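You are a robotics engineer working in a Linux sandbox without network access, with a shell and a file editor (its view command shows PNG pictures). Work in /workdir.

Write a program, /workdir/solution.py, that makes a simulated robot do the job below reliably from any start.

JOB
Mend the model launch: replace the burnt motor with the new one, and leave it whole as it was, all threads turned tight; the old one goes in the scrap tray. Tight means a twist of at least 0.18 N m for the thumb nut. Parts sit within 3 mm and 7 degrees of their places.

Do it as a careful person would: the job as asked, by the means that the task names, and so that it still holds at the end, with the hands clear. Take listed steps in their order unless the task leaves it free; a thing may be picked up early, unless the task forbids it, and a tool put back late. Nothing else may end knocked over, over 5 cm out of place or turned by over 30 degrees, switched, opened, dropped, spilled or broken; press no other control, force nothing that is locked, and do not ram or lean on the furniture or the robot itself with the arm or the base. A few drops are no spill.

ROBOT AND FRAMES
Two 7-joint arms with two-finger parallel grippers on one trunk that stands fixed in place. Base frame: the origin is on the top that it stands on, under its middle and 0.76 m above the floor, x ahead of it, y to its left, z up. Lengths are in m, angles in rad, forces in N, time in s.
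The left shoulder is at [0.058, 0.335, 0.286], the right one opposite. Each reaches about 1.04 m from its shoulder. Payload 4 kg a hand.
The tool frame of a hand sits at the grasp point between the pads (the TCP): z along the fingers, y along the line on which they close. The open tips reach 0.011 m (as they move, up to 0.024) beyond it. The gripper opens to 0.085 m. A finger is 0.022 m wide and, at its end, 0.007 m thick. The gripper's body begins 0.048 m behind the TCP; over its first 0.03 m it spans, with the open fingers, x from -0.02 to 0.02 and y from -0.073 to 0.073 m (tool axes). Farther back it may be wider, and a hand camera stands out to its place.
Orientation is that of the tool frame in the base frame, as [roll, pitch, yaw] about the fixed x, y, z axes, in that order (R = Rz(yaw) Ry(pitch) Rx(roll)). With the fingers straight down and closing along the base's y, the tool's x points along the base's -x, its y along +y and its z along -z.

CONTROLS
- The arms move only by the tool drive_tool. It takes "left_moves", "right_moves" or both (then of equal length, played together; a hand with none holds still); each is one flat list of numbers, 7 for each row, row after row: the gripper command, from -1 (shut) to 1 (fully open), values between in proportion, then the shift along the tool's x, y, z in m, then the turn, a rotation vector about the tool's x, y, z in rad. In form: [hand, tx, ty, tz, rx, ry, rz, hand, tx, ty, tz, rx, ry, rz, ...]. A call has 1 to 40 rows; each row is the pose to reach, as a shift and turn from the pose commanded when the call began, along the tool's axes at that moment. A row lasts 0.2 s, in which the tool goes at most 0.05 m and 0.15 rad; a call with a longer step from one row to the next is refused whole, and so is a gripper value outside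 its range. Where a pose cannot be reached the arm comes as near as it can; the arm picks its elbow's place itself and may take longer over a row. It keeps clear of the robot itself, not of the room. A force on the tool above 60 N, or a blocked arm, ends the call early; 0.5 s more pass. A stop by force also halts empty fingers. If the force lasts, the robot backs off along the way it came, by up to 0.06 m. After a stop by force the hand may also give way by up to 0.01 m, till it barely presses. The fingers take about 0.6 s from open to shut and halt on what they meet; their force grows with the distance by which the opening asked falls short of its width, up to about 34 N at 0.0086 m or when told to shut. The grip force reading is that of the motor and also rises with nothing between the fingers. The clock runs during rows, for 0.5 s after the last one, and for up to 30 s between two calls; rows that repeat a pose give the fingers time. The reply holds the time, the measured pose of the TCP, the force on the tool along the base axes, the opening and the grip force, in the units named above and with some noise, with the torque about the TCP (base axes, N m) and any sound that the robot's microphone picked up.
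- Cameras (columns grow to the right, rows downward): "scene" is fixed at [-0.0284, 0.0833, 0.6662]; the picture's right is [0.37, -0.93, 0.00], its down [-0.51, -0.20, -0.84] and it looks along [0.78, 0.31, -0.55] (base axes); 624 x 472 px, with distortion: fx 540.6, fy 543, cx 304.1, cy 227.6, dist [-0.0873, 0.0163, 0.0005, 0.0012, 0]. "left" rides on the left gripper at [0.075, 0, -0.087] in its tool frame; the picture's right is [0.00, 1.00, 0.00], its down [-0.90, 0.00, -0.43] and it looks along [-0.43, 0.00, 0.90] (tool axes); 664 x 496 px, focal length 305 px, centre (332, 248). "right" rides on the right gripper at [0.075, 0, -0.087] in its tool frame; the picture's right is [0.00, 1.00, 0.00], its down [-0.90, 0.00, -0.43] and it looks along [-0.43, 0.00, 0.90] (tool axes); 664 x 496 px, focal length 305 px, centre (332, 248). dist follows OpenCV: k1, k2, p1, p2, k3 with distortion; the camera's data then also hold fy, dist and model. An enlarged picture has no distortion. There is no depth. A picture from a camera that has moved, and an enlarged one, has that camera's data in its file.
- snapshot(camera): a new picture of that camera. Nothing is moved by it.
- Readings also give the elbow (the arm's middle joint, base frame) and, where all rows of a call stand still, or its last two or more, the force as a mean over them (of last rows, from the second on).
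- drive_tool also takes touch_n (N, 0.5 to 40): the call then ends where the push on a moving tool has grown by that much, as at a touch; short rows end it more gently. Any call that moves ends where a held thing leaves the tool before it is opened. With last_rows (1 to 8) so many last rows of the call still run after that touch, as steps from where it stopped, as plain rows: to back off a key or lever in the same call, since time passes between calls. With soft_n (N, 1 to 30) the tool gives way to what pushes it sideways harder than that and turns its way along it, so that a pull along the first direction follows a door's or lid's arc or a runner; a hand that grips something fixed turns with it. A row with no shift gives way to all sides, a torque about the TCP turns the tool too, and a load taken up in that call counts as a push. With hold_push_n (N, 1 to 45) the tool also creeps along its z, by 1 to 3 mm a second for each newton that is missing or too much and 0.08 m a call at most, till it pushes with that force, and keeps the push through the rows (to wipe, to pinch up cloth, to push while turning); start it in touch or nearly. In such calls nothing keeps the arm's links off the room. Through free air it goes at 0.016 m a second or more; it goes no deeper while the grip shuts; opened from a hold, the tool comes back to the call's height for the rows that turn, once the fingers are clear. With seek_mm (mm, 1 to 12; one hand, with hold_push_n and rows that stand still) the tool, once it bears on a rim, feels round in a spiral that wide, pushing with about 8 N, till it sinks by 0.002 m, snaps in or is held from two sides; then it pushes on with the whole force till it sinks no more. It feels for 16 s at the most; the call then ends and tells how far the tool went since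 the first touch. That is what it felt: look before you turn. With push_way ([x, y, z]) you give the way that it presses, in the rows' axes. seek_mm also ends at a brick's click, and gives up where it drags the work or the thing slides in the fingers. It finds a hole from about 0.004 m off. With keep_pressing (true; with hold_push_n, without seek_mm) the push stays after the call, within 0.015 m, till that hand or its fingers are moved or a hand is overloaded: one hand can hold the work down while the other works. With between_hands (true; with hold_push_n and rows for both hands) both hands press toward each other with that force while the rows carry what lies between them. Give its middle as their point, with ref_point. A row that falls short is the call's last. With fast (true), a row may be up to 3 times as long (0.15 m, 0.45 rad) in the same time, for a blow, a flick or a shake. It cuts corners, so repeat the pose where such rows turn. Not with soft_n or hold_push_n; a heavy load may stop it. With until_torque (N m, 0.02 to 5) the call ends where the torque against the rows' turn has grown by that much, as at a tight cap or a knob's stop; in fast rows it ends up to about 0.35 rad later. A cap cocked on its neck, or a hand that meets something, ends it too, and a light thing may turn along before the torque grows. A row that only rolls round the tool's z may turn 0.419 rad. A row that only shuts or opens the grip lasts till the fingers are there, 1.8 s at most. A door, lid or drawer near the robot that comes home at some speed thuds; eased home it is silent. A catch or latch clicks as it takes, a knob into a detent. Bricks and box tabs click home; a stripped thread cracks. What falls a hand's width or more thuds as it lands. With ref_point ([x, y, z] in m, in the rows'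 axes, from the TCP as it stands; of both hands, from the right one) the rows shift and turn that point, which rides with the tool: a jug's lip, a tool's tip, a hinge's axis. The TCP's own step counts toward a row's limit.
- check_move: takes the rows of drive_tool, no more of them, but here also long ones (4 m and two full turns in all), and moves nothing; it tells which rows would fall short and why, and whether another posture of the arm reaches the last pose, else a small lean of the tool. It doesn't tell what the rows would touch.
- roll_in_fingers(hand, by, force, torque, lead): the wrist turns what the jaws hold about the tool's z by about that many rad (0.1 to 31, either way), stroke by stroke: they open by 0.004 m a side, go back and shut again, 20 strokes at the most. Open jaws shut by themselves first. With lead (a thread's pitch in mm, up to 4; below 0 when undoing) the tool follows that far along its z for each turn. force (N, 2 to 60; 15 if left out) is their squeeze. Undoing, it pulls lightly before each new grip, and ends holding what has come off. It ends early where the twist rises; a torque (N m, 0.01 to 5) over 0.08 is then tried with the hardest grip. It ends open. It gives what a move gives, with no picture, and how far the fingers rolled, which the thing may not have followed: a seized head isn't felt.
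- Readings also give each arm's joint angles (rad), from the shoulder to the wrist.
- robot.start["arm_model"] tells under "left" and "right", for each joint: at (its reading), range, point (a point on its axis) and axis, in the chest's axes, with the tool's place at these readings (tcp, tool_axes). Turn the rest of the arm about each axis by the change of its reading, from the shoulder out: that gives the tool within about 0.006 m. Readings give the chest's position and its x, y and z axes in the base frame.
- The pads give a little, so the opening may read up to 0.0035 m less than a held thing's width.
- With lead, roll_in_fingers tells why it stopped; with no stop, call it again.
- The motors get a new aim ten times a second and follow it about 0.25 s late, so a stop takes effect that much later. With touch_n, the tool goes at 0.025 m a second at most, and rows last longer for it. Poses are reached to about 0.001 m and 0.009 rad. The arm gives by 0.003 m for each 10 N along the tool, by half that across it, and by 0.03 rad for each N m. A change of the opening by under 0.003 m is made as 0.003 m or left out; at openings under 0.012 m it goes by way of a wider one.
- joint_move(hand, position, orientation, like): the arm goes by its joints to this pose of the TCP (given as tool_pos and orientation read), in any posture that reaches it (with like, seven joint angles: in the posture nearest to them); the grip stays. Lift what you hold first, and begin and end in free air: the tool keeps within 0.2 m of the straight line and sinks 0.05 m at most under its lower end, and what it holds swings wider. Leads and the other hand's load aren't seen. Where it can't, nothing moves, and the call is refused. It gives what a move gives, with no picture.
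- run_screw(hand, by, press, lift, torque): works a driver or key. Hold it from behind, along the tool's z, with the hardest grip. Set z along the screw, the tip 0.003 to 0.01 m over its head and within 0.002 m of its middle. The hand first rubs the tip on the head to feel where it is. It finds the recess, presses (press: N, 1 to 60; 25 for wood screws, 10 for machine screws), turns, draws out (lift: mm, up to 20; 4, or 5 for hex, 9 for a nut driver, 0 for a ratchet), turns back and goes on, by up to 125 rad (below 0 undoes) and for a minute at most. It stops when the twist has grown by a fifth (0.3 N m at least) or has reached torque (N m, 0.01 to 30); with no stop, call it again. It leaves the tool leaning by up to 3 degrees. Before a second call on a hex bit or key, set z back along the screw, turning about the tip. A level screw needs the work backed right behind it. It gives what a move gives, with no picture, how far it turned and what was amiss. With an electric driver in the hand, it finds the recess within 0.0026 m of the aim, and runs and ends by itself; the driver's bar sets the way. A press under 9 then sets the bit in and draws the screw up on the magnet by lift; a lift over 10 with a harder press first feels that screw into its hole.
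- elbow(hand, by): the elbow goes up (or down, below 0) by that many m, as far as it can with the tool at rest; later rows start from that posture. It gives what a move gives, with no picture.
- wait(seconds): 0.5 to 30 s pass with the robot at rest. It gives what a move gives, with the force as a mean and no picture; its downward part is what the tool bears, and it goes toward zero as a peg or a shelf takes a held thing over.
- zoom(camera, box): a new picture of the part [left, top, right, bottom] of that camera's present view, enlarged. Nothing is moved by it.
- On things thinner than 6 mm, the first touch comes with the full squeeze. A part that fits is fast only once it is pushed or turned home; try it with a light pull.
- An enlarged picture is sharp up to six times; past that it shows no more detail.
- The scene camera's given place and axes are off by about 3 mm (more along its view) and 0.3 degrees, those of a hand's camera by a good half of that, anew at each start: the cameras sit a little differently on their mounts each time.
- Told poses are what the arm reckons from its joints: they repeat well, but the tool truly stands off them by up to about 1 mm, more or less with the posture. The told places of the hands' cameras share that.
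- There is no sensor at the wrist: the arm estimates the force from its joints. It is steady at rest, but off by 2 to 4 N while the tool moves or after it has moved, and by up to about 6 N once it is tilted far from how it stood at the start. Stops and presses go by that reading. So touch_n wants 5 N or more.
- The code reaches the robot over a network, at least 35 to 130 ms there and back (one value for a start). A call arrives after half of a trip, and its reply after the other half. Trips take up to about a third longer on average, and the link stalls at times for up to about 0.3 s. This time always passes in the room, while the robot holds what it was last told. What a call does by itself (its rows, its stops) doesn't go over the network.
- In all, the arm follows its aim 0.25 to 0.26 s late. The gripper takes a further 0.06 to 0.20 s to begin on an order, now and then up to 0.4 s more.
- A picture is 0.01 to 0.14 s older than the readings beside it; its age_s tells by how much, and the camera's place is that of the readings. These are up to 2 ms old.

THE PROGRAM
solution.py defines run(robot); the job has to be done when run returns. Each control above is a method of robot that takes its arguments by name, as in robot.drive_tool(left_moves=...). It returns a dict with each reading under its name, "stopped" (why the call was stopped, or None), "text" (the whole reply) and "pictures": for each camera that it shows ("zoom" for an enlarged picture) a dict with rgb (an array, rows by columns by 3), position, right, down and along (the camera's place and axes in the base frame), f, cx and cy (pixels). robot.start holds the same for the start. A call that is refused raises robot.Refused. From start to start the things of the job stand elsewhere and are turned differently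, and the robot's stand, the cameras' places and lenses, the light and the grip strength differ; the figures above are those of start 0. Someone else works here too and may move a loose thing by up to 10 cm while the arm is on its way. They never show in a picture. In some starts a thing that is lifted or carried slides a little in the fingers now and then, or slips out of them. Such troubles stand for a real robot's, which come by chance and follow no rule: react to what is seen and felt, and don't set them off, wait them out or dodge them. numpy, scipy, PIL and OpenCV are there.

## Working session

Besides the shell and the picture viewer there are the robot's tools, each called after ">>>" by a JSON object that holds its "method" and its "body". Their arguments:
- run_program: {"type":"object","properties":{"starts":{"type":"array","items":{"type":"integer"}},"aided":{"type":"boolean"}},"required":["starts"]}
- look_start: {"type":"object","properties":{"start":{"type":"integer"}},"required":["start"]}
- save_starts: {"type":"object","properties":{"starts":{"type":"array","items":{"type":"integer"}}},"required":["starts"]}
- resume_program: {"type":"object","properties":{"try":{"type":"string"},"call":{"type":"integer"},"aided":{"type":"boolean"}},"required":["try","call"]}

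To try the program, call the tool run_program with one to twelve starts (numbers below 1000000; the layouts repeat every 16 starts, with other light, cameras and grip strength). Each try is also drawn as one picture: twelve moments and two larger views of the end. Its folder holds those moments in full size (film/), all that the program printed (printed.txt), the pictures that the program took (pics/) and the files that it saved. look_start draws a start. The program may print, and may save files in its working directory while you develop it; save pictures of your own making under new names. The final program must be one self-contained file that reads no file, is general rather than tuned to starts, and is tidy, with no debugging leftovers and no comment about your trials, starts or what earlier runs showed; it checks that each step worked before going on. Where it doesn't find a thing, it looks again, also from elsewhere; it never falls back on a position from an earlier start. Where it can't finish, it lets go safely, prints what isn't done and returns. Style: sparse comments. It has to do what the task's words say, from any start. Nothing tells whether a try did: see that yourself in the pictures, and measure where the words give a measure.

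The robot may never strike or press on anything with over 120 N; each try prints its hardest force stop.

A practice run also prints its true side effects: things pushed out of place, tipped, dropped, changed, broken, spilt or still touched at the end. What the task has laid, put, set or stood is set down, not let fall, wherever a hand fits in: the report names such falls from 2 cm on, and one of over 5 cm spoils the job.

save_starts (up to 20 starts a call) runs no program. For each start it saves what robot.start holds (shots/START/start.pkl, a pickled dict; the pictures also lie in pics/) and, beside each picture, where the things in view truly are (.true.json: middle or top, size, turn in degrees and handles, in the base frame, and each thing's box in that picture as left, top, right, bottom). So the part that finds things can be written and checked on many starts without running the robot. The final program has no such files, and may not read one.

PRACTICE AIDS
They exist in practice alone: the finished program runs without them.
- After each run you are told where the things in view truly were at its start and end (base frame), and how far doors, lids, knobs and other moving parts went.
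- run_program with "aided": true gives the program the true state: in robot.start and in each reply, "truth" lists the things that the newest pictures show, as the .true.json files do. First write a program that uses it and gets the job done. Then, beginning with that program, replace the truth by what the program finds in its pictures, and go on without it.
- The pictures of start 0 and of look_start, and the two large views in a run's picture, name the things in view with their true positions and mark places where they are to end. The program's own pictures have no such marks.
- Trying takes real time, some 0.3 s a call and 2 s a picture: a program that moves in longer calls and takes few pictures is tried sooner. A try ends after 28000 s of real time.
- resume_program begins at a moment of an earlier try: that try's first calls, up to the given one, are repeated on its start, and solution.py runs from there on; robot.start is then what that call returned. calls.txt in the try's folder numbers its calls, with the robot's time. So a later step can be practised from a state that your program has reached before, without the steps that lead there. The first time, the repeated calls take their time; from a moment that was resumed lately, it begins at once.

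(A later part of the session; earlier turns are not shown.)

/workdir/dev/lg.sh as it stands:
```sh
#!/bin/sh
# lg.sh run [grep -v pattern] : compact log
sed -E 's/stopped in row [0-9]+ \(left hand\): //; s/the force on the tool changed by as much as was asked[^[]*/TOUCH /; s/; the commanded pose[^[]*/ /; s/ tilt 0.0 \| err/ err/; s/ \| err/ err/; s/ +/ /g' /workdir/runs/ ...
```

```bash
cd /workdir && sed -n 1,400p src/f_job.py
```

```text
# ---------------------------------------------------------------- looking

MOUNT = pose((0.075, 0, -0.087), rot(-25.5 * DEG * Y) @ rot(90 * DEG * Z))
LOOKOUTS = [((0.66, 0.44, 0.33), 90), ((0.66, 0.36, 0.33), -90), ((0.6, 0.2, 0.36), 60), ((0.6, 0.58, 0.4), -60)]
FLAT, STEADY, FREE = (10, 10, 1, 0.05, 0.05, 5), (3, 3, 0.4, 0.2, 0.2, 5), (10, 10, 10, 20, 20, 20)


class Worker:
    """The left hand with its camera, and what it holds."""

    def __init__(self, robot):
        self.robot = robot
        self.hand = Hand(robot)
        self.bench = Bench(told_pose(robot.start, 'right'))
        self.mount, self.white = MOUNT, (1, 1, 1)
        self.held = self.grip = None
        self.last_seen = {}

    def travel(self, goal, opening=None, tolerance=2 * MM):
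        hand = self.hand
        opening = hand.opening if opening is None else opening
        hand.opening = min(hand.opening, opening)
        if self.held:
            load, margin, step = [(gripper(hand.width), np.eye(4)), (self.held.shape, self.grip)], 6 * MM, 0.016
        else:
            load, margin, step = [(gripper(hand.opening), np.eye(4))], 12 * MM, 0.035
        hand.follow(self.bench.route(hand.aim, goal, load, margin, step))
        hand.settle(goal, tolerance)
        if opening > hand.opening:
            hand.set_opening(opening)

    def view(self, picture, tool):
        blockers = [(gripper(self.hand.width), tool)] + ([(self.held.shape, tool @ self.grip)] if self.held else [])
        return View(picture, tool @ self.mount, blockers, self.white)

    def snapshot(self):
        return self.robot.snapshot(camera='left')['pictures']['left']

    def look(self, target, radius):
        """An enlarged picture of what lies within the radius of the target."""
        whole = self.robot.start['pictures']['left']
        size = np.array(whole['rgb'].shape[1::-1])
        local = apply(inv(self.hand.pose @ self.mount), target)
        half = size / size[1] * np.clip(whole['f'] * radius / local[2], size[1] / 12 + 1, size[1] / 2 - 1)
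        middle = np.clip((whole['cx'], whole['cy']) + whole['f'] * local[:2] / local[2], half, size - half)
        box = [int(v) for v in (*(middle - half), *(middle + half))]
        return self.view(self.robot.zoom(camera='left', box=box)['pictures']['zoom'], self.hand.pose)

    def look_round(self, target, radius, count, shift=0):
        """Pictures of a spot from several sides, taking those from which the boat does not hide it."""
        stands = []
        for twist in np.arange(-135 + shift % 45, 136, 45) * DEG:
            T = tool_pose(target, bearing(target) + twist) @ pose(-0.25 * MOUNT[:3, 2] - MOUNT[:3, 3])
            T = within_reach(T, target)
            if reachable(T) and self.bench.gap(gripper(FULL_OPENING), T) > 12 * MM:
                probes = apply(inv(self.bench.boat.pose), target + grid(10, 10, 10, 0) + 8 * MM * Z)
                eye = apply(inv(self.bench.boat.pose) @ T, MOUNT[:3, 3])
                stands.append((twist, T, self.bench.boat.shape.hides(probes, eye).mean()))
        if len(stands) < 2:
            raise Trouble('the camera cannot be brought there')
        now = wrist_angles(self.hand.pose)[1]

        def cost(tour):
            twists = [twist for twist, _, _ in tour]
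            return (0.15 * abs(twists[0] - now) + sum(3 * hidden for _, _, hidden in tour)
                    + sum(abs(abs(b - a) - 100 * DEG) for a, b in zip(twists, twists[1:])))

        tours = list(itertools.combinations(stands, min(count, len(stands))))
        views = []
        for _, T, _ in min(tours + [tour[::-1] for tour in tours], key=cost):
            self.travel(T, None if self.held else FULL_OPENING, 5 * MM)
            views.append(self.look(target, radius))
        self.hand.raise_elbow()
        self.track_boat(views)
        return views

    def calibrate(self, pictures):
        """Finds where the camera truly sits from the open fingers."""
        pads, shifts = pad_shape(), grid(1, 7, 7, 9)
        views = [View(picture, MOUNT) for picture in pictures]
        scores = sum(view.scan(pads, np.eye(4), shifts, 0.55) for view in views)
        T = fit(pads, pose(shifts[scores.argmax()]), views, (3, 3, 4, 0.15, 0.15, 0.15),
                reaches=(1.5, 1.2, 0.8, 0.5, 0.5), prior=np.eye(4))
        self.mount = inv(T) @ MOUNT
        return support(pads, T, views)[0] > 0.7

    def survey(self):
        """Finds the boat, the table, the tray and the new motor, and checks that the drive is whole."""
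        bench, boat = self.bench, self.bench.boat
        shots = []
        for position, yaw in LOOKOUTS:
            self.travel(within_reach(tool_pose(position, yaw * DEG)), FULL_OPENING)
            shots.append((self.snapshot(), self.hand.pose))
            if len(shots) > 1 and self.calibrate([picture for picture, _ in shots]):
                views = [self.view(*shot) for shot in shots]
                places = (0.72, 0.42, bench.table) + grid(8, 200, 240, 0)
                sure, T = search(boat.shape, views, boat.turns, places, 8, (10, 10, 10, 0.05, 0.05, 5), count=4)
                if sure > SURE:
                    break
        else:
            raise Trouble('the launch is not to be seen')
        boat.pose, bench.table = T, T[2, 3]
        beside = apply(T, grid(5, 120, 130, 0))
        colours = np.vstack([view.read(view.rgb, beside[view.shows(beside, bench.others())]) for view in views]) + 1.0
        self.white = np.median(colours / colours[:, 1:2], axis=0)
        views = [self.view(*shot) for shot in shots]
        for thing, cell, height in (bench.tray, 5, 0), (bench.new, 3, 11.5 * MM):
            places = raised(T, height)[:3, 3] + grid(cell, 330, 330, 0)
            places = places[(bench.gaps(places, bench.others()) > 0.01) & views[0].shows(places)]
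            sure, U = search(thing.shape, views, turns(range(0, 360, 12)), places, cell, FLAT, bench.others(), 8)
            thing.pose = U if sure > 0.4 else None
        for part in bench.nut, bench.clamp, bench.old:
            part.pose = bench.seat(part)
        self.track_boat(self.look_round(apply(T, (0.03, 0, 0.07)), 0.11, 3), 3)
        bench.table = boat.pose[2, 3]
        for thing in bench.tray, bench.new:
            if thing.pose is None:
                self.locate(thing)
        bench.map_table(views)

    def track_boat(self, views, sag=0.3):
        """Brings the boat's pose up to date, if the pictures show enough of it."""
        boat, others = self.bench.boat, self.bench.others(self.bench.boat)
        if max(visible_edges(boat.shape, boat.pose, view, others)[1] for view in views) < 0.2:
            return False
        slack = (3, 3, sag, 0.02, 0.02, 1.5)
        T = fit(boat.shape, boat.pose, views, slack, others, (2.5, 2, 1.2, 0.8, 0.6, 0.6))
        sure = support(boat.shape, T, views, others)[0]
        if sure < SURE:
            around = [rot(a * DEG * Z) @ boat.pose[:3, :3] for a in range(-18, 19, 2)]
            T = search(boat.shape, views, around, boat.pose[:3, 3] + grid(3, 105, 105, 0), 3, slack, count=2)[1]
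            sure = support(boat.shape, T, views, others)[0]
        if sure >= SURE:
            self.bench.move_boat(T)
        return sure >= SURE

    def spot(self, thing, views, centre, radius, hint):
        """The likeliest pose of a thing within the radius, with its credit; a steady pose is preferred."""
        bench, others = self.bench, self.bench.others(thing)
        hints = [] if hint is None else [hint]
        places = bench.resting_places(thing, views, centre, radius)
        found = [search(thing.shape, views, thing.turns, places, 3, FREE if thing.rests else FLAT, others, hints=hints)]
        for guess in (hints + [found[0][1]] if thing.rests else []):
            for T in bench.steady_poses(thing, guess):
                T = fit(thing.shape, T, views, STEADY, others, (2.5, 2, 1.2, 0.8, 0.6, 0.6))
                found.append((1.12 * credit(thing.shape, T, views, others), T))
        return max(found, key=lambda pair: pair[0])

    def locate(self, thing):
        """Finds a thing: where it should be, then round there, then all over the bench."""
        bench, close = self.bench, thing.shape.radius + 0.035
        if thing.pose is not None:
            views = self.look_round(thing.pose[:3, 3], close, 2)
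            expected, thing.pose = thing.pose, None
            self.last_seen[thing] = expected[:3, 3]
            sure, T = self.spot(thing, views, expected[:3, 3], 0.02, expected)
            if sure > (LIKELY if np.linalg.norm((T - expected)[:3, 3]) < 3 * MM else SURE):
                thing.pose = T
                return views
        near, best = self.last_seen.get(thing, bench.boat.pose[:3, 3]), (0,)
        stations = [apply(bench.boat.pose, (x, y, 0.03)) for y in (0, -0.16) for x in (0.05, -0.11, 0.16)]
        stations.sort(key=lambda station: np.linalg.norm(station - near))
        for tries, station in enumerate([near, near] + stations):
            station = np.r_[station[:2], bench.table + 0.03]
            views = self.look_round(station, 0.12, 3, 20 * tries)
            sure, T = self.spot(thing, views, station, 0.13, None)
            if 0.25 < sure < SURE + 0.15:
                views = self.look_round(T[:3, 3], close, 3, 20 * tries + 10)
                sure, T = self.spot(thing, views, T[:3, 3], 0.03, T)
            best = max(best, (sure, T, views), key=lambda found: found[0])
            if sure > SURE:
                break
        if best[0] < LIKELY:
            raise Stuck(f'the {thing.name} is not to be seen')
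        thing.pose = best[1]
        return best[2]

    def feel_grip(self):
        """Looks how the held part lies in the fingers. False if that cannot be made out."""
        part, tool = self.held, self.hand.pose
        view = self.look(apply(tool, self.grip[:3, 3]), part.shape.radius + 0.008)
        view.blockers = view.blockers[:1]
        slack, axes = (3, 0.4, 2, 1.5, 8, 1.5), tool[:3, :3]
        T = fit(part.shape, tool @ self.grip, [view], slack, reaches=(3, 2, 1.2, 0.8, 0.5, 0.5), axes=axes)
        sure = credit(part.shape, T, [view])
        if sure < SURE + 0.1:
            slid = [axes @ rot(a * DEG * Y) @ self.grip[:3, :3] for a in range(-90, 91, 6)]
            places = apply(tool, self.grip[:3, 3] + grid(1.5, 18, 0, 18))
            found = search(part.shape, [view], slid, places, 1.5, slack, count=8, axes=axes)
            sure, T = max((sure, T), found, key=lambda pair: pair[0])
        if sure > LIKELY:
            self.grip = inv(tool) @ T
        return sure > LIKELY

    # ------------------------------------------------------------ handling

    def pick(self, part, grasp, width, opening):
        bench, hand = self.bench, self.hand
        seated = bench.seated(part)
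        self.travel(backed(grasp, 0.04), opening)
        before = part.pose
        view = self.look(before[:3, 3], 0.07)
        self.track_boat([view])
        T = fit(part.shape, part.pose, [view], (1.5, 1.5, 0.3, 0.3, 0.3, 2), bench.others(part), (2, 1.5, 1, 0.6))
        if credit(part.shape, T, [view], bench.others(part)) < SURE - 0.15:
            raise Trouble('it is not where it was')
        part.pose = T
        grasp = pose(T[:3, 3] - before[:3, 3]) @ grasp
        if hand.line(backed(grasp, 0.025), 0.005, touch_n=8):
            raise Trouble('something is in the way of the hand')
        hand.settle(backed(grasp, 0.025), 0.8 * MM)
        if hand.line(grasp, 0.003, touch_n=8):
            if apply(inv(grasp), hand.pose[:3, 3])[2] < -4 * MM:
                raise Trouble('something is in the way of the fingers')
            hand.line(backed(hand.aim, 0.7 * MM), 0.003)
        self.close_on(part, width)
        goal = raised(hand.aim, part.lift) if seated else backed(hand.aim, 0.015)
        if hand.line(within_reach(goal), 0.004, touch_n=12):
            raise Trouble('it is caught on something')

    def close_on(self, part, width):
        """Shuts the fingers, which centre the part and as a rule square it to the pads."""
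        hand = self.hand
        hand.set_opening(0)
        if not min(size for *_, size in part.grips) - 4 < hand.width / MM < width / MM + 3:
            raise Trouble('the fingers missed it')
        grip = inv(hand.pose) @ part.pose
        faces = [(angle(Y, side * grip[:3, :3] @ axis), side * grip[:3, :3] @ axis, middle)
                 for _, axis, middle, size in part.grips for side in (1, -1) if -4 < hand.width / MM - size < 2.5]
        askew, closing, middle = min(faces, key=lambda face: face[0], default=(np.inf, None, None))
        if askew < (20 if hand.width > width - 4 * MM else 60) * DEG:
            grip[:3, :3] = rot(swing(closing, Y)) @ grip[:3, :3]
            grip[1, 3] -= apply(grip, np.multiply(middle, MM))[1]
        self.held, self.grip, part.pose = part, grip, None

    def let_go(self, rise=0.035, opening=None):
        """Opens the fingers a little and draws them back."""
        hand = self.hand
        if self.held:
            self.held.pose, self.held = hand.pose @ self.grip, None
        hand.set_opening(opening or max(opening_for(hand.width + 1 * MM), hand.opening))
        hand.line(within_reach(backed(hand.aim, rise)), 0.008)

    def lower(self, T, leeway):
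        """Goes down to the pose by touch. False if the hand is held up above it."""
        for force in (6, 10):
            self.hand.line(raised(T, -2.5 * MM), 0.002, touch_n=force)
            if self.hand.pose[2, 3] - T[2, 3] < leeway:
                return True
        return False

    def put(self, goal):
        """Sets the held part in its seat, in the tray or on the table."""
        bench, hand, part = self.bench, self.hand, self.held
        known, above, misses = self.feel_grip(), None, 0
        for _ in range(12):
            near = apply(hand.pose, self.grip[:3, 3])
            aim = goal if known or goal == 'tray' else 'table'
            found = bench.placing(part, self.grip, hand.width + 1 * MM, aim, near)[1]
            if not found:
                break
            T, kind = found
            hover = raised(T, {'seat': part.lift + 3 * MM, 'tray': 0.032, 'table': 0.012}[kind])
            if above != kind or np.linalg.norm(hover[:3, 3] - hand.pose[:3, 3]) > 4 * MM:
                self.travel(hover)
                above = kind
                if kind == 'seat':
                    known = self.feel_grip() and self.track_boat([self.look(bench.seat(part)[:3, 3], 0.075)])
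                    continue
                if kind == 'tray':
                    self.check_tray([self.look(bench.tray.pose[:3, 3], 0.1)])
                    continue
            if kind == 'seat' and misses:
                T = pose(rot(2.3 * misses * Z) @ X * 0.9 * MM) @ T
            hand.settle(raised(T, hover[2, 3] - T[2, 3]), 0.4 * MM if kind == 'seat' else 2 * MM)
            if self.lower(T, 2 * MM if kind == 'seat' else 4 * MM if known else 0.02):
                return self.let_go()
            if hand.line(hover, 0.004, touch_n=12):
                raise Trouble('it is caught on something')
            above, misses = None, misses + 1
            if kind == 'table':
                bench.room[np.linalg.norm((bench.cells - T[:3, 3])[:, :2], axis=1) < 0.03] = 0
            known = self.feel_grip()
            goal = goal if misses < 4 else 'table'
        raise Trouble('it cannot be set down')

    def check_tray(self, views):
        tray, others = self.bench.tray, self.bench.others(self.bench.tray)
        T = fit(tray.shape, tray.pose, views, FLAT, others, (5, 4, 2.5, 1.5, 1, 1))
        if credit(tray.shape, T, views, others) > LIKELY:
            tray.pose = T
        else:
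            self.locate(tray)

    def recover(self, trouble):
        """Leaves the hand empty and clear after a step has failed."""
        hand = self.hand
        if self.held:
            self.last_seen[self.held] = apply(hand.pose, self.grip[:3, 3])
            if isinstance(trouble, Dropped) or hand.width < 5 * MM:
                self.held = None
            else:
                hand.line(raised(hand.aim, self.bench.table - hand.aim[2, 3]), 0.003, touch_n=6)
                return self.let_go()
        if hand.opening < hand.width:
            hand.set_opening(hand.width + 6 * MM)
        hand.line(within_reach(backed(hand.aim, 0.03)), 0.008)

    def arrived(self, part, goal):
        bench = self.bench
        if goal == 'tray' and bench.tray.pose is None:
            self.locate(bench.tray)
        views = self.locate(part)
        if goal == 'tray' and np.linalg.norm((part.pose - bench.tray.pose)[:3, 3]) < 0.06:
            self.check_tray(views)
        return {'seat': bench.seated, 'tray': bench.in_tray, 'table': bench.ashore}[goal](part)

    def bring(self, part, goal):
        """Takes a part to its goal by as many grips as it needs, and sees that it lies there."""
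        bench, failures = self.bench, 0
        for attempt in range(16):
            try:
                if self.arrived(part, goal):
                    return
                if part is bench.nut and bench.seated(part):
                    self.unscrew()
                else:
                    self.pick(part, *bench.plan(part, goal, 2 * failures + 0.3 * max(attempt - 2, 0)))
                self.put(goal)
            except (Trouble, self.robot.Refused) as trouble:
                print(f'{part.name}: {trouble}')
                failures += 4 if isinstance(trouble, Stuck) else 0 if isinstance(trouble, Dropped) else 1
                self.recover(trouble)
                if failures > 7:
                    break
        raise Trouble(f'the {part.name} could not be brought to the {goal}')

    def take_off(self, part):
        """Parks a part on the table; one that has fallen into the hull may stay there till there is more room."""
        try:
            self.bring(part, 'table')
        except Trouble:
            if part.pose is not None and self.bench.seated(part):
                raise

    def clear_hull(self):
        bench = self.bench
        for part in bench.clamp, bench.nut:
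            if part.pose is None or bench.aboard(part):
                self.bring(bench.new, 'table')
                self.bring(part, 'table')

    # ------------------------------------------------------------ the thread

    def straddle_nut(self, twist):
        """Brings the open fingers round the nut on its stud, square to its flats, with the wrist twisted so."""
        bench, hand, nut = self.bench, self.hand, self.bench.nut
        yaw = bearing(nut.pose[:3, 3])
        yaw += wrap(12 * (heading(nut.pose) + 15 * DEG - yaw)) / 12

        def grasp():
            middle = np.r_[bench.boat.pose[:2, 3], nut.pose[2, 3]]
            return backed(tool_pose(middle, yaw), tip_length(NUT_WIDTH) - 7 * MM)

        self.travel(raised(grasp(), 0.028), NUT_OPEN)
        if not self.track_boat([self.look(nut.pose[:3, 3], 0.075)]):
            raise Trouble('the launch cannot be made out')
        hand.settle(raised(grasp(), 0.02), 0.5 * MM)
        if hand.line(grasp(), 0.003, touch_n=8) and hand.pose[2, 3] - grasp()[2, 3] > 3 * MM:
            raise Trouble('something is in the way of the fingers')
        hand.spin(-twist)

    def unscrew(self):
        """Undoes the nut stroke by stroke till it follows a light pull, and lifts it off."""
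        bench, hand, nut = self.bench, self.hand, self.bench.nut
        self.straddle_nut(-STROKE / 2)
        risen = max(nut.pose[2, 3] - bench.seat(nut)[2, 3], 0)
        below = apply(inv(hand.pose), nut.pose[:3, 3])[2]
        for stroke in range(16):
            hand.set_opening(NUT_SNUG if stroke else 0)
            if not NUT_WIDTH - 4 * MM < hand.width < NUT_WIDTH + 3 * MM:
                raise Trouble('the fingers missed it')
            hand.spin(-STROKE)
            if risen < THREAD - LEAD / 2:
                hand.line(raised(hand.aim, LEAD), 0.003)
                risen += LEAD
            if risen > THREAD - 1.5 * LEAD:
                aim, height = hand.aim, hand.pose[2, 3]
                hand.line(raised(aim, 3 * MM), 0.003)
                if hand.pose[2, 3] - height > 2 * MM:
                    nut.pose = hand.pose @ pose(below * Z, DOWN @ rot(15 * DEG * Z))
                    self.close_on(nut, NUT_WIDTH)
                    if hand.line(raised(hand.aim, nut.lift - 3 * MM), 0.003, touch_n=15):
                        raise Trouble('it is caught on the thread')
                    return
                hand.line(aim, 0.003)
            hand.set_opening(NUT_OPEN)
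            hand.spin(STROKE)
        raise Trouble('it does not come off')
```

```bash
cd /workdir && sed -n '401,$p' src/f_job.py; cat dev/drill.py; cat dev/hooks.py
```

```text
    def tighten(self):
        """Runs the nut down its thread and turns it tight. True if the wrist felt it go tight."""
        bench, hand, nut = self.bench, self.hand, self.bench.nut
        self.straddle_nut(STROKE / 2)
        strokes = int((min(nut.pose[2, 3] - bench.seat(nut)[2, 3], THREAD) - 0.5 * MM) / LEAD)
        for _ in range(strokes):
            hand.set_opening(NUT_SNUG)
            aim = hand.aim
            if hand.spin(STROKE, until_torque=0.3):
                break
            hand.set_opening(NUT_OPEN)
            hand.spin(-STROKE)
            hand.line(raised(aim, -LEAD), 0.003)
        hand.set_opening(NUT_OPEN)
        hand.line(tool_pose(np.r_[bench.boat.pose[:2, 3], hand.aim[2, 3]], bearing(hand.aim[:3, 3])), 0.003)
        for _ in range(5):
            reply = hand.read(self.robot.roll_in_fingers(hand='left', by=12, force=20, lead=PITCH / MM, torque=TIGHT))
            hand.aim = hand.pose
            if tight := 'torque asked' in reply['text'] and self.resists():
                break
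        self.let_go(0.03, NUT_OPEN + 4 * MM)
        return tight

    def resists(self):
        """Whether the nut between the fingers stands a test twist without turning."""
        hand = self.hand
        hand.set_opening(0)
        firm = hand.drive([(np.zeros(3), i * 1.5 * DEG * Z) for i in range(1, 11)], until_torque=PROOF)
        hand.set_opening(NUT_OPEN)
        return firm

    def fasten(self):
        bench, nut = self.bench, self.bench.nut
        for _ in range(4):
            self.bring(nut, 'seat')
            try:
                tight = self.tighten()
                if self.arrived(nut, 'seat') and tight and nut.pose[2, 3] - bench.seat(nut)[2, 3] < THREAD / 2:
                    return
                raise Trouble('it has not gone tight on the clamp')
            except (Trouble, self.robot.Refused) as trouble:
                print(f'{nut.name}: {trouble}')
                self.recover(trouble)
        raise Trouble('the thumb nut could not be tightened')

    def inspect(self):
        bench = self.bench
        for part in bench.clamp, bench.new:
            if not self.arrived(part, 'seat'):
                raise Trouble(f'the {part.name} has left its seat')
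        self.bring(bench.old, 'tray')


STROKE = 240 * DEG
LEAD = PITCH * STROKE / (2 * np.pi)
NUT_WIDTH, NUT_SNUG, NUT_OPEN = 0.0263, 0.022, 0.036
TIGHT, PROOF = 0.42, 0.3


def run(robot):
    worker = Worker(robot)
    bench, home = worker.bench, worker.hand.pose
    steps = [('find the launch, the tray and the new motor', worker.survey),
             ('take off the thumb nut', lambda: worker.take_off(bench.nut)),
             ('take off the clamp', lambda: worker.take_off(bench.clamp)),
             ('put the burnt motor in the scrap tray', lambda: worker.bring(bench.old, 'tray')),
             ('see that nothing lies loose in the hull', worker.clear_hull),
             ('fit the new motor', lambda: worker.bring(bench.new, 'seat')),
             ('put the clamp back', lambda: worker.bring(bench.clamp, 'seat')),
             ('tighten the thumb nut', worker.fasten),
             ('look the work over', worker.inspect)]
    done = 0
    for _ in range(2):
        done = min(done, 1)
        try:
            for _, step in steps[done:]:
                step()
                done += 1
            break
        except (Trouble, robot.Refused) as trouble:
            print(f'Could not {steps[done][0]}: {trouble}')
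    try:
        worker.travel(home, FULL_OPENING, 5 * MM)
    except (Trouble, robot.Refused) as trouble:
        print(f'The hand is not back at its place: {trouble}')
    left = '; '.join(name for name, _ in steps[done:])
    print(f'Not done: {left}.' if left else 'The launch is mended.')


# ================= dev only: deliberate drops to practise the recovery
_DR = dict(rng=None, count={}, goal=None)
_follow, _put, _travel = Hand.follow, Worker.put, Worker.travel
def _put2(w, goal):
    _DR['goal'] = goal
    try: return _put(w, goal)
    finally: _DR['goal'] = None
def _follow2(h, path, **o):
    w = _ST['worker']
    if _DR['rng'] is None: _DR['rng'] = np.random.default_rng(int(w.robot.start['pictures']['left']['rgb'].sum()))
    rng = _DR['rng']
    if w.held and _DR['goal'] and not o and len(path) > 3:
        key = w.held.name, _DR['goal']
        if _DR['count'].get(key, 0) < (2 if w.held is w.bench.nut else 1) and rng.random() < 0.85:
            _DR['count'][key] = _DR['count'].get(key, 0) + 1
            ys = np.array([abs(apply(inv(w.bench.boat.pose), T[:3, 3])[1]) for T in path])
            p = np.where(ys < 0.06, 4.0, 1.0); k = rng.choice(len(path), p=p / p.sum())
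            k = max(k - 1, 0)
            if k: _follow(h, path[:k])
            h.opening = min(h.width + 0.012, FULL_OPENING)
            _follow(h, path[k:k + 3])
            _log('DRILL drop', w.held.name, _mm(apply(inv(w.bench.boat.pose), h.pose[:3, 3])))
            raise Dropped('drill')
    return _follow(h, path, **o)
Hand.follow, Worker.put = _follow2, _put2


# ================= dev hooks (never in the final program)
import os, sys, time, pickle, traceback
_OFF = {'launch hull': [-.0157, 0, -.05], 'scrap tray': [0, 0, -.014], 'thumb nut': [0, 0, .0025], 'motor clamp': [0, 0, 0],
        'burnt motor': [-.0075, 0, 0], 'new motor': [-.0075, 0, 0]}
_TR, _ST = {}, dict(t=0, n=0, depth=0, pics=[], worker=None, drops=0)
_CALLS = open('readings.txt', 'w', buffering=1)
def _log(*a): print(f"{_ST['t']:6.1f} #{_ST['n']:<4}" + ' ' * _ST['depth'], *a)
def _mm(v): return '(' + ' '.join(f'{x*1e3:.1f}' for x in v) + ')'
def _err(name, T):
    name = 'launch hull' if name == 'launch' else name
    if T is None: return 'None'
    t = _TR.get(name); s = f'at {_mm(T[:3,3])} yaw {heading(T)/DEG:.1f} tilt {angle(T[:3,2], Z)/DEG:.1f}'
    if t and 'centre' in t: s += f" | err {_mm((T @ inv(pose(_OFF[name])))[:3,3] - t['centre'])} tyaw {t['yaw']} ttilt {t.get('tilt')}"
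    return s
class _Spy:
    def __init__(s, r): s._r = r; s.start = r.start; s.Refused = r.Refused; s._see(r.start)
    def _see(s, rep):
        _ST['t'] = rep.get('t', _ST['t'])
        for t in rep.get('truth', []): _TR[t['name']] = t
    def __getattr__(s, k):
        def call(**kw):
            _ST['n'] += 1
            if k == 'elbow': _log('ELBOW', kw, _ST['worker'].hand.elbow, _ST.get('q'))
            try: rep = getattr(s._r, k)(**kw)
            except s.Refused as e: _log('REFUSED', k, e); raise
            s._see(rep); w = _ST['worker']; _ST['q'] = rep.get('left_joint angles', _ST.get('q'))
            if 'left_tool_pos' in rep: _CALLS.write(f"{_ST['n']} {_ST['t']} {k} {rep['left_tool_pos']} {rep['left_orientation']} F{rep['left_force']} T{rep['left_ft_torque']} w{rep['left_gripper_width']} g{rep['left_grasp_force']} q{rep['left_joint angles']} e{rep['left_elbow']} {rep.get('sound', '')}\n")
            if rep.get('stopped') or 'out of reach' in rep['text'] or k in ('roll_in_fingers', 'elbow'):
                _log('STOP', k, rep.get('stopped'), rep.get('left_tool_pos'), rep.get('left_force'), rep.get('left_joint angles'),
                     '' if 'asked' in str(rep.get('stopped')) and k == 'drive_tool' else ' | '.join(l for l in rep['text'].split('\n') if l and not l.startswith(('right', 'chest', 'left_', 't:')))[:400])
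            for pic in rep.get('pictures', {}).values():
                d = {a: b for a, b in pic.items() if a != 'rgb'}
                d.update(n=_ST['n'], tool=w.hand.pose, width=w.hand.width, truth=dict(_TR), mount=w.mount, white=w.white, held=w.held and w.held.name, grip=w.grip,
                         poses={t.name: t.pose for t in (w.bench.boat, w.bench.tray, *w.bench.parts)}, png=cv2.imencode('.png', pic['rgb'])[1], tag=_ST.get('tag'))
                _ST['pics'].append(d)
            return rep
        return call
def _wrap(owner, name, before=None, after=None):
    f = getattr(owner, name) if owner else globals()[name]
    def g(*a, **k):
        if before: _log(name, before(*a, **k))
        _ST['depth'] += bool(before); t0 = time.process_time()
        if before: _ST['tag'] = name
        try: r = f(*a, **k)
        finally: _ST['depth'] -= bool(before)
        if after and (txt := after(r, *a, **k)): _log(name, '->', txt, f'[{time.process_time()-t0:.0f}s]' if time.process_time()-t0 > 8 else '')
        return r
    if owner: setattr(owner, name, g)
    else: globals()[name] = g
def _tool(T): return f'{_mm(T[:3,3])} lean {lean_of(T)/DEG:.0f} wrist {np.round(np.degrees(wrist_angles(T)))}'
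_wrap(Worker, 'calibrate', None, lambda r, w, p: f'{r} {_mm(w.mount[:3,3]-MOUNT[:3,3])}')
_wrap(Worker, 'survey', lambda w: '', lambda r, w: '; '.join(_err(t.name, t.pose) for t in (w.bench.boat, w.bench.tray, w.bench.new)))
_wrap(Worker, 'bring', lambda w, p, g: f'{p.name} -> {g} ========')
_wrap(Worker, 'locate', lambda w, t: t.name)
_wrap(Worker, 'spot', None, lambda r, w, t, v, *a: f'{r[0]:.2f} {_err(t.name, r[1])}')
_wrap(Worker, 'track_boat', None, lambda r, w, v, *a: (r or len(v) == 1) and f"{r} n{len(v)} {support(w.bench.boat.shape, w.bench.boat.pose, v, w.bench.others(w.bench.boat))[0]:.2f} {_err('launch', w.bench.boat.pose)}")
_wrap(Worker, 'feel_grip', None, lambda r, w: f"{r} {_ST.get('credit', 0):.2f} grip {_mm(w.grip[:3,3])} {_err(w.held.name, w.hand.pose @ w.grip)}")
_wrap(None, 'credit', None, lambda r, *a: _ST.update(credit=r))
_wrap(Worker, 'pick', lambda w, p, T, wd, op: f'{p.name} {_tool(T)} width {wd*1e3:.0f} open {op*1e3:.0f} gap {w.bench.hand_gap(op, T)*1e3:.1f}')
_wrap(Worker, 'close_on', None, lambda r, w, p, *a: f"width {w.hand.width*1e3:.1f} grip {_mm(w.grip[:3,3])} credit {_ST.get('credit', 0):.2f}")
_wrap(Worker, 'put', lambda w, g: g)
_wrap(Worker, 'lower', None, lambda r, w, T, l: f'{r} aim {_tool(T)} off {_mm(w.hand.pose[:3,3]-T[:3,3])}')
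_wrap(Worker, 'recover', lambda w, t: repr(t))
_wrap(Worker, 'resists', None, lambda r, w: str(r))
_wrap(Worker, 'unscrew', lambda w: '')
_wrap(Worker, 'tighten', lambda w: '', lambda r, w: str(r))
_init = Worker.__init__
def _new(w, r): _ST['worker'] = w; _init(w, r)
Worker.__init__ = _new
_run = run
def run(robot):
    out = sys.stdout; sys.stdout = open('log.txt', 'w', buffering=1)
    try: _run(_Spy(robot))
    except Exception as e: traceback.print_exc(file=sys.stdout); print('CRASH', repr(e), file=out)
    finally: pickle.dump(_ST['pics'], open('data.pkl', 'wb'))
    _log('END'); sys.stdout.close(); sys.stdout = out
    print(*[l.strip()[:150] for l in open('log.txt') if not l[0].isspace() and not l[0].isdigit()], sep=' / ')
```

```bash
cd /workdir && ls runs | tail -12 && dev/lg.sh 018_start131 200 | awk -F'#' '{split($2,a," "); if (a[1]>=330 && a[1]<=395) print}' | head -60; sed -n '1,2000p' runs/018_start131/readings.txt | awk '$1>=360 && $1<=390' | sed -E 's/ F\[.*\] w/ w/' | cut -c1-220
```

```text
017_start126
017_start127
018_start128
018_start129
018_start130
018_start131
018_start132
018_start133
018_start134
018_start136
018_start139
018_start142
 633.8 #330 DRILL drop thumb nut (-8.0 -26.4 128.3)
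 633.8 #330 recover Dropped('drill')
 636.3 #332 locate thumb nut
 645.6 #339 track_boat -> True n3 0.78 at (685.2 460.0 -20.5) yaw -7.2 err (-0.2 0.0 -0.5) tyaw -7.0 ttilt 0 
 645.6 #339 spot -> 0.80 at (673.7 442.8 39.2) yaw 165.3 tilt 179.3 err (-0.3 0.7 -0.3) tyaw 75.0 ttilt 180 
 645.6 #339 pick thumb nut (673.7 429.7 63.8) lean 28 wrist [ 63. -69.] width 26 open 31 gap 1.6
 652.4 #341 track_boat -> True n1 0.82 at (685.0 460.1 -20.3) yaw -7.1 err (-0.4 0.2 -0.3) tyaw -7.0 ttilt 0 
 659.4 #346 close_on -> width 25.2 grip (-0.2 0.0 27.8) credit 0.84 
 660.8 #347 put seat
 660.8 #348 feel_grip -> True 0.92 grip (0.2 0.4 27.5) at (672.8 434.8 53.2) yaw 164.7 tilt 179.6 err (-0.2 -0.2 -0.3) tyaw 75.0 ttilt 180 
 672.5 #351 lower -> True aim (647.7 320.5 11.7) lean 48 wrist [104. 133.] off (0.2 0.3 0.6) 
 675.2 #353 locate thumb nut
 682.8 #358 spot -> 0.94 at (642.9 338.3 -8.3) yaw 23.9 tilt 90.0 err (-0.1 0.0 -1.3) tyaw -156.0 ttilt 90 
 682.8 #358 pick thumb nut (643.5 337.0 8.5) lean 5 wrist [ 53. -60.] width 26 open 35 gap 4.4
 696.2 #365 close_on -> width 24.8 grip (-0.6 0.0 17.0) credit 0.83 
 697.8 #366 put seat
 697.8 #367 feel_grip -> True 0.89 grip (0.2 0.1 16.3) at (643.9 337.1 6.8) yaw 23.5 tilt 90.4 err (-0.1 -0.2 -0.2) tyaw -157.0 ttilt 90 
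 703.2 #369 lower -> True aim (646.7 289.1 8.9) lean 6 wrist [61. 0.] off (0.2 -0.9 -0.0) 
 705.9 #371 locate thumb nut
 712.1 #376 spot -> 0.98 at (645.6 289.7 -7.5) yaw -96.7 tilt 90.0 err (0.1 0.4 -0.5) tyaw -97.0 ttilt 90 
 712.1 #376 pick thumb nut (633.8 291.1 4.4) lean 45 wrist [41. 0.] width 26 open 35 gap 4.4
 723.9 #381 close_on -> width 24.8 grip (0.0 0.0 17.5) credit 0.88 
 725.3 #382 put seat
 725.3 #383 feel_grip -> True 0.95 grip (0.1 0.0 18.6) at (635.8 290.9 2.1) yaw -107.0 tilt 86.1 err (0.3 0.6 -1.1) tyaw -97.0 ttilt 90 
 730.7 #384 STOP drive_tool None [0.6285, 0.2871, 0.019] [0.6, -1.3, -1.5] [-0.393, 1.923, -1.941, 1.862, -0.717, -2.053, -3.06] left hand out of reach, approached as far as the arm can: row 21 (row 2
 730.7 #384 recover Trouble('the pose is out of reach')
 732.6 #385 STOP drive_tool TOUCH [0.6292, 0.2867, 0.0086] [0.2, -0.6, -0.5] [-0.398, 1.937, -1.922, 1.861, -0.702, -2.033, -3.061] 
 734.7 #387 STOP drive_tool None [0.6265, 0.2857, 0.0152] [0.8, -0.5, -1.2] [-0.394, 1.927, -1.93, 1.869, -0.716, -2.049, -3.068] left hand out of reach, approached as far as the arm can: row 2 (row 2
 734.7 #387 bring thumb nut -> table ========
 734.7 #387 locate thumb nut
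 735.7 #388 STOP drive_tool None [0.6285, 0.2866, 0.0254] [1.4, -0.9, -2.7] [-0.398, 1.911, -1.948, 1.869, -0.735, -2.049, -3.058] left hand out of reach, approached as far as the arm can: row 1 (row 
 735.7 #388 recover Trouble('the pose is out of reach')
 737.6 #390 STOP drive_tool None [0.628, 0.2865, 0.0291] [0.9, 0.0, -0.6] [-0.396, 1.904, -1.953, 1.873, -0.742, -2.054, -3.06] left hand out of reach, approached as far as the arm can: row 1 (row 1: 
 737.6 #390 bring motor clamp -> table ========
 737.6 #390 locate motor clamp
 738.7 #391 STOP drive_tool None [0.6294, 0.2882, 0.0325] [-0.9, -0.5, -0.3] [-0.398, 1.899, -1.969, 1.861, -0.756, -2.054, -3.06] left hand out of reach, approached as far as the arm can: row 1 (row 
 738.7 #391 recover Trouble('the pose is out of reach')
 740.6 #393 STOP drive_tool None [0.6296, 0.2881, 0.0358] [1.3, -0.1, -0.9] [-0.4, 1.894, -1.972, 1.864, -0.763, -2.054, -3.053] left hand out of reach, approached as far as the arm can: row 1 (row 1:
 741.6 #394 STOP drive_tool None [0.629, 0.2891, 0.0366] [0.8, -0.9, -0.4] [-0.403, 1.894, -1.976, 1.868, -0.764, -2.056, -3.058] left hand out of reach, approached as far as the arm can: row 1 (row 1
 741.6 #394 END
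361 691.0 drive_tool [0.6444, 0.3343, 0.033] [3.14, 0.086, -1.156] w0.0351 g0.1 q[-0.243, 1.042, -0.581, 1.239, 0.651, 1.093, 0.714] e[0.409, 0.423, 0.5009] 
362 691.8 drive_tool [0.6437, 0.3356, 0.0338] [-3.142, 0.086, -1.156] w0.0351 g0.0 q[-0.246, 1.038, -0.581, 1.243, 0.651, 1.091, 0.716] e[0.4079, 0.4239, 0.5019] 
363 692.7 drive_tool [0.6438, 0.3355, 0.0337] [3.14, 0.086, -1.156] w0.0351 g0.0 q[-0.246, 1.04, -0.581, 1.243, 0.651, 1.091, 0.716] e[0.409, 0.4239, 0.5019] 
364 695.1 drive_tool [0.6437, 0.3367, 0.0083] [3.14, 0.086, -1.156] w0.0351 g0.1 q[-0.241, 1.075, -0.562, 1.251, 0.667, 1.045, 0.705] e[0.4161, 0.4239, 0.489] 
365 696.2 drive_tool [0.6437, 0.3366, 0.0086] [-3.141, 0.094, -1.156] w0.0248 g34.9 q[-0.234, 1.075, -0.559, 1.248, 0.668, 1.052, 0.702] e[0.4169, 0.4222, 0.4889] 
366 697.8 drive_tool [0.6445, 0.3359, 0.023] [-3.141, 0.094, -1.156] w0.0248 g34.9 q[-0.234, 1.056, -0.565, 1.239, 0.656, 1.077, 0.71] e[0.4131, 0.4211, 0.4962] 
368 700.9 drive_tool [0.6478, 0.2897, 0.0205] [-3.1, 0.101, -0.117] w0.0248 g34.7 q[-0.075, 1.063, -0.368, 1.131, 0.401, 1.119, -0.211] e[0.4249, 0.363, 0.493] 
369 703.2 drive_tool [0.6469, 0.2882, 0.0089] [-3.1, 0.099, -0.108] w0.0248 g34.7 q[-0.07, 1.075, -0.36, 1.141, 0.403, 1.093, -0.225] e[0.428, 0.3618, 0.488] 
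370 704.2 drive_tool [0.646, 0.2881, 0.0066] [-3.1, 0.099, -0.108] w0.0351 g0.1 q[-0.07, 1.079, -0.36, 1.145, 0.403, 1.087, -0.225] e[0.4279, 0.3617, 0.4872] 
371 705.9 drive_tool [0.6497, 0.2869, 0.0411] [-3.1, 0.098, -0.108] w0.0351 g0.1 q[-0.068, 1.035, -0.367, 1.114, 0.386, 1.159, -0.211] e[0.419, 0.361, 0.5022] 
372 707.4 drive_tool [0.6776, 0.2853, 0.131] [3.14, 0.0, -0.077] w0.0351 g0.0 q[-0.108, 0.927, -0.419, 1.04, 0.349, 1.239, -0.194] e[0.3918, 0.3719, 0.5411] 
373 708.9 drive_tool [0.6777, 0.2853, 0.131] [3.14, -0.002, -0.077] w0.0853 g0.0 q[-0.108, 0.927, -0.419, 1.04, 0.349, 1.239, -0.194] e[0.3918, 0.3719, 0.5411] 
375 712.1 drive_tool [0.6485, 0.3212, 0.1325] [3.138, -0.002, 1.498] w0.0853 g0.0 q[-0.014, 0.81, -0.056, 1.206, 0.047, 1.124, -1.541] e[0.3638, 0.34, 0.576] 
377 718.5 drive_tool [0.6048, 0.295, 0.0321] [-3.14, 0.785, 3.03] w0.0356 g0.1 q[-0.354, 0.942, -0.524, 2.243, -0.279, -0.789, -2.55] e[0.376, 0.4532, 0.5358] 
379 720.1 drive_tool [0.6157, 0.2936, 0.0212] [-3.142, 0.785, 3.025] w0.0356 g0.1 q[-0.344, 0.976, -0.515, 2.203, -0.274, -0.782, -2.539] e[0.3839, 0.4531, 0.5241] 
380 722.6 drive_tool [0.6327, 0.2912, 0.0034] [3.142, 0.784, 3.018] w0.0356 g0.1 q[-0.335, 1.028, -0.506, 2.138, -0.26, -0.763, -2.522] e[0.3971, 0.4541, 0.506] 
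381 723.9 drive_tool [0.6328, 0.2914, 0.0044] [3.142, 0.784, 3.018] w0.0248 g34.7 q[-0.337, 1.025, -0.506, 2.138, -0.262, -0.763, -2.522] e[0.3959, 0.454, 0.507] 
382 725.3 drive_tool [0.6228, 0.2925, 0.0153] [3.142, 0.784, 3.018] w0.0248 g35.3 q[-0.346, 0.995, -0.517, 2.176, -0.269, -0.77, -2.525] e[0.3881, 0.4551, 0.5182] 
384 730.7 drive_tool [0.6285, 0.2871, 0.019] [-2.609, 0.012, -1.154] w0.0248 g34.5 q[-0.393, 1.923, -1.941, 1.862, -0.717, -2.053, -3.06] e[0.4221, 0.4949, 0.1461] 
385 732.6 drive_tool [0.6292, 0.2867, 0.0086] [-2.609, 0.012, -1.156] w0.0248 g34.8 q[-0.398, 1.937, -1.922, 1.861, -0.702, -2.033, -3.061] e[0.4189, 0.496, 0.1411] 
386 733.7 drive_tool [0.6295, 0.2869, 0.0095] [-2.609, 0.012, -1.154] w0.0351 g0.1 q[-0.398, 1.936, -1.923, 1.861, -0.703, -2.035, -3.061] e[0.4189, 0.496, 0.1411] 
387 734.7 drive_tool [0.6265, 0.2857, 0.0152] [-2.609, 0.012, -1.155] w0.0351 g0.0 q[-0.394, 1.927, -1.93, 1.869, -0.716, -2.049, -3.068] e[0.421, 0.4949, 0.1449] 
388 735.7 drive_tool [0.6285, 0.2866, 0.0254] [-2.609, 0.004, -1.164] w0.0351 g0.1 q[-0.398, 1.911, -1.948, 1.869, -0.735, -2.049, -3.058] e[0.4219, 0.4972, 0.151] 
389 736.8 drive_tool [0.6286, 0.2867, 0.0256] [-2.609, 0.004, -1.164] w0.0412 g0.1 q[-0.398, 1.909, -1.95, 1.869, -0.735, -2.049, -3.058] e[0.422, 0.4978, 0.1509] 
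390 737.6 drive_tool [0.628, 0.2865, 0.0291] [-2.609, 0.004, -1.164] w0.0412 g0.0 q[-0.396, 1.904, -1.953, 1.873, -0.742, -2.054, -3.06] e[0.423, 0.4969, 0.154] 
```

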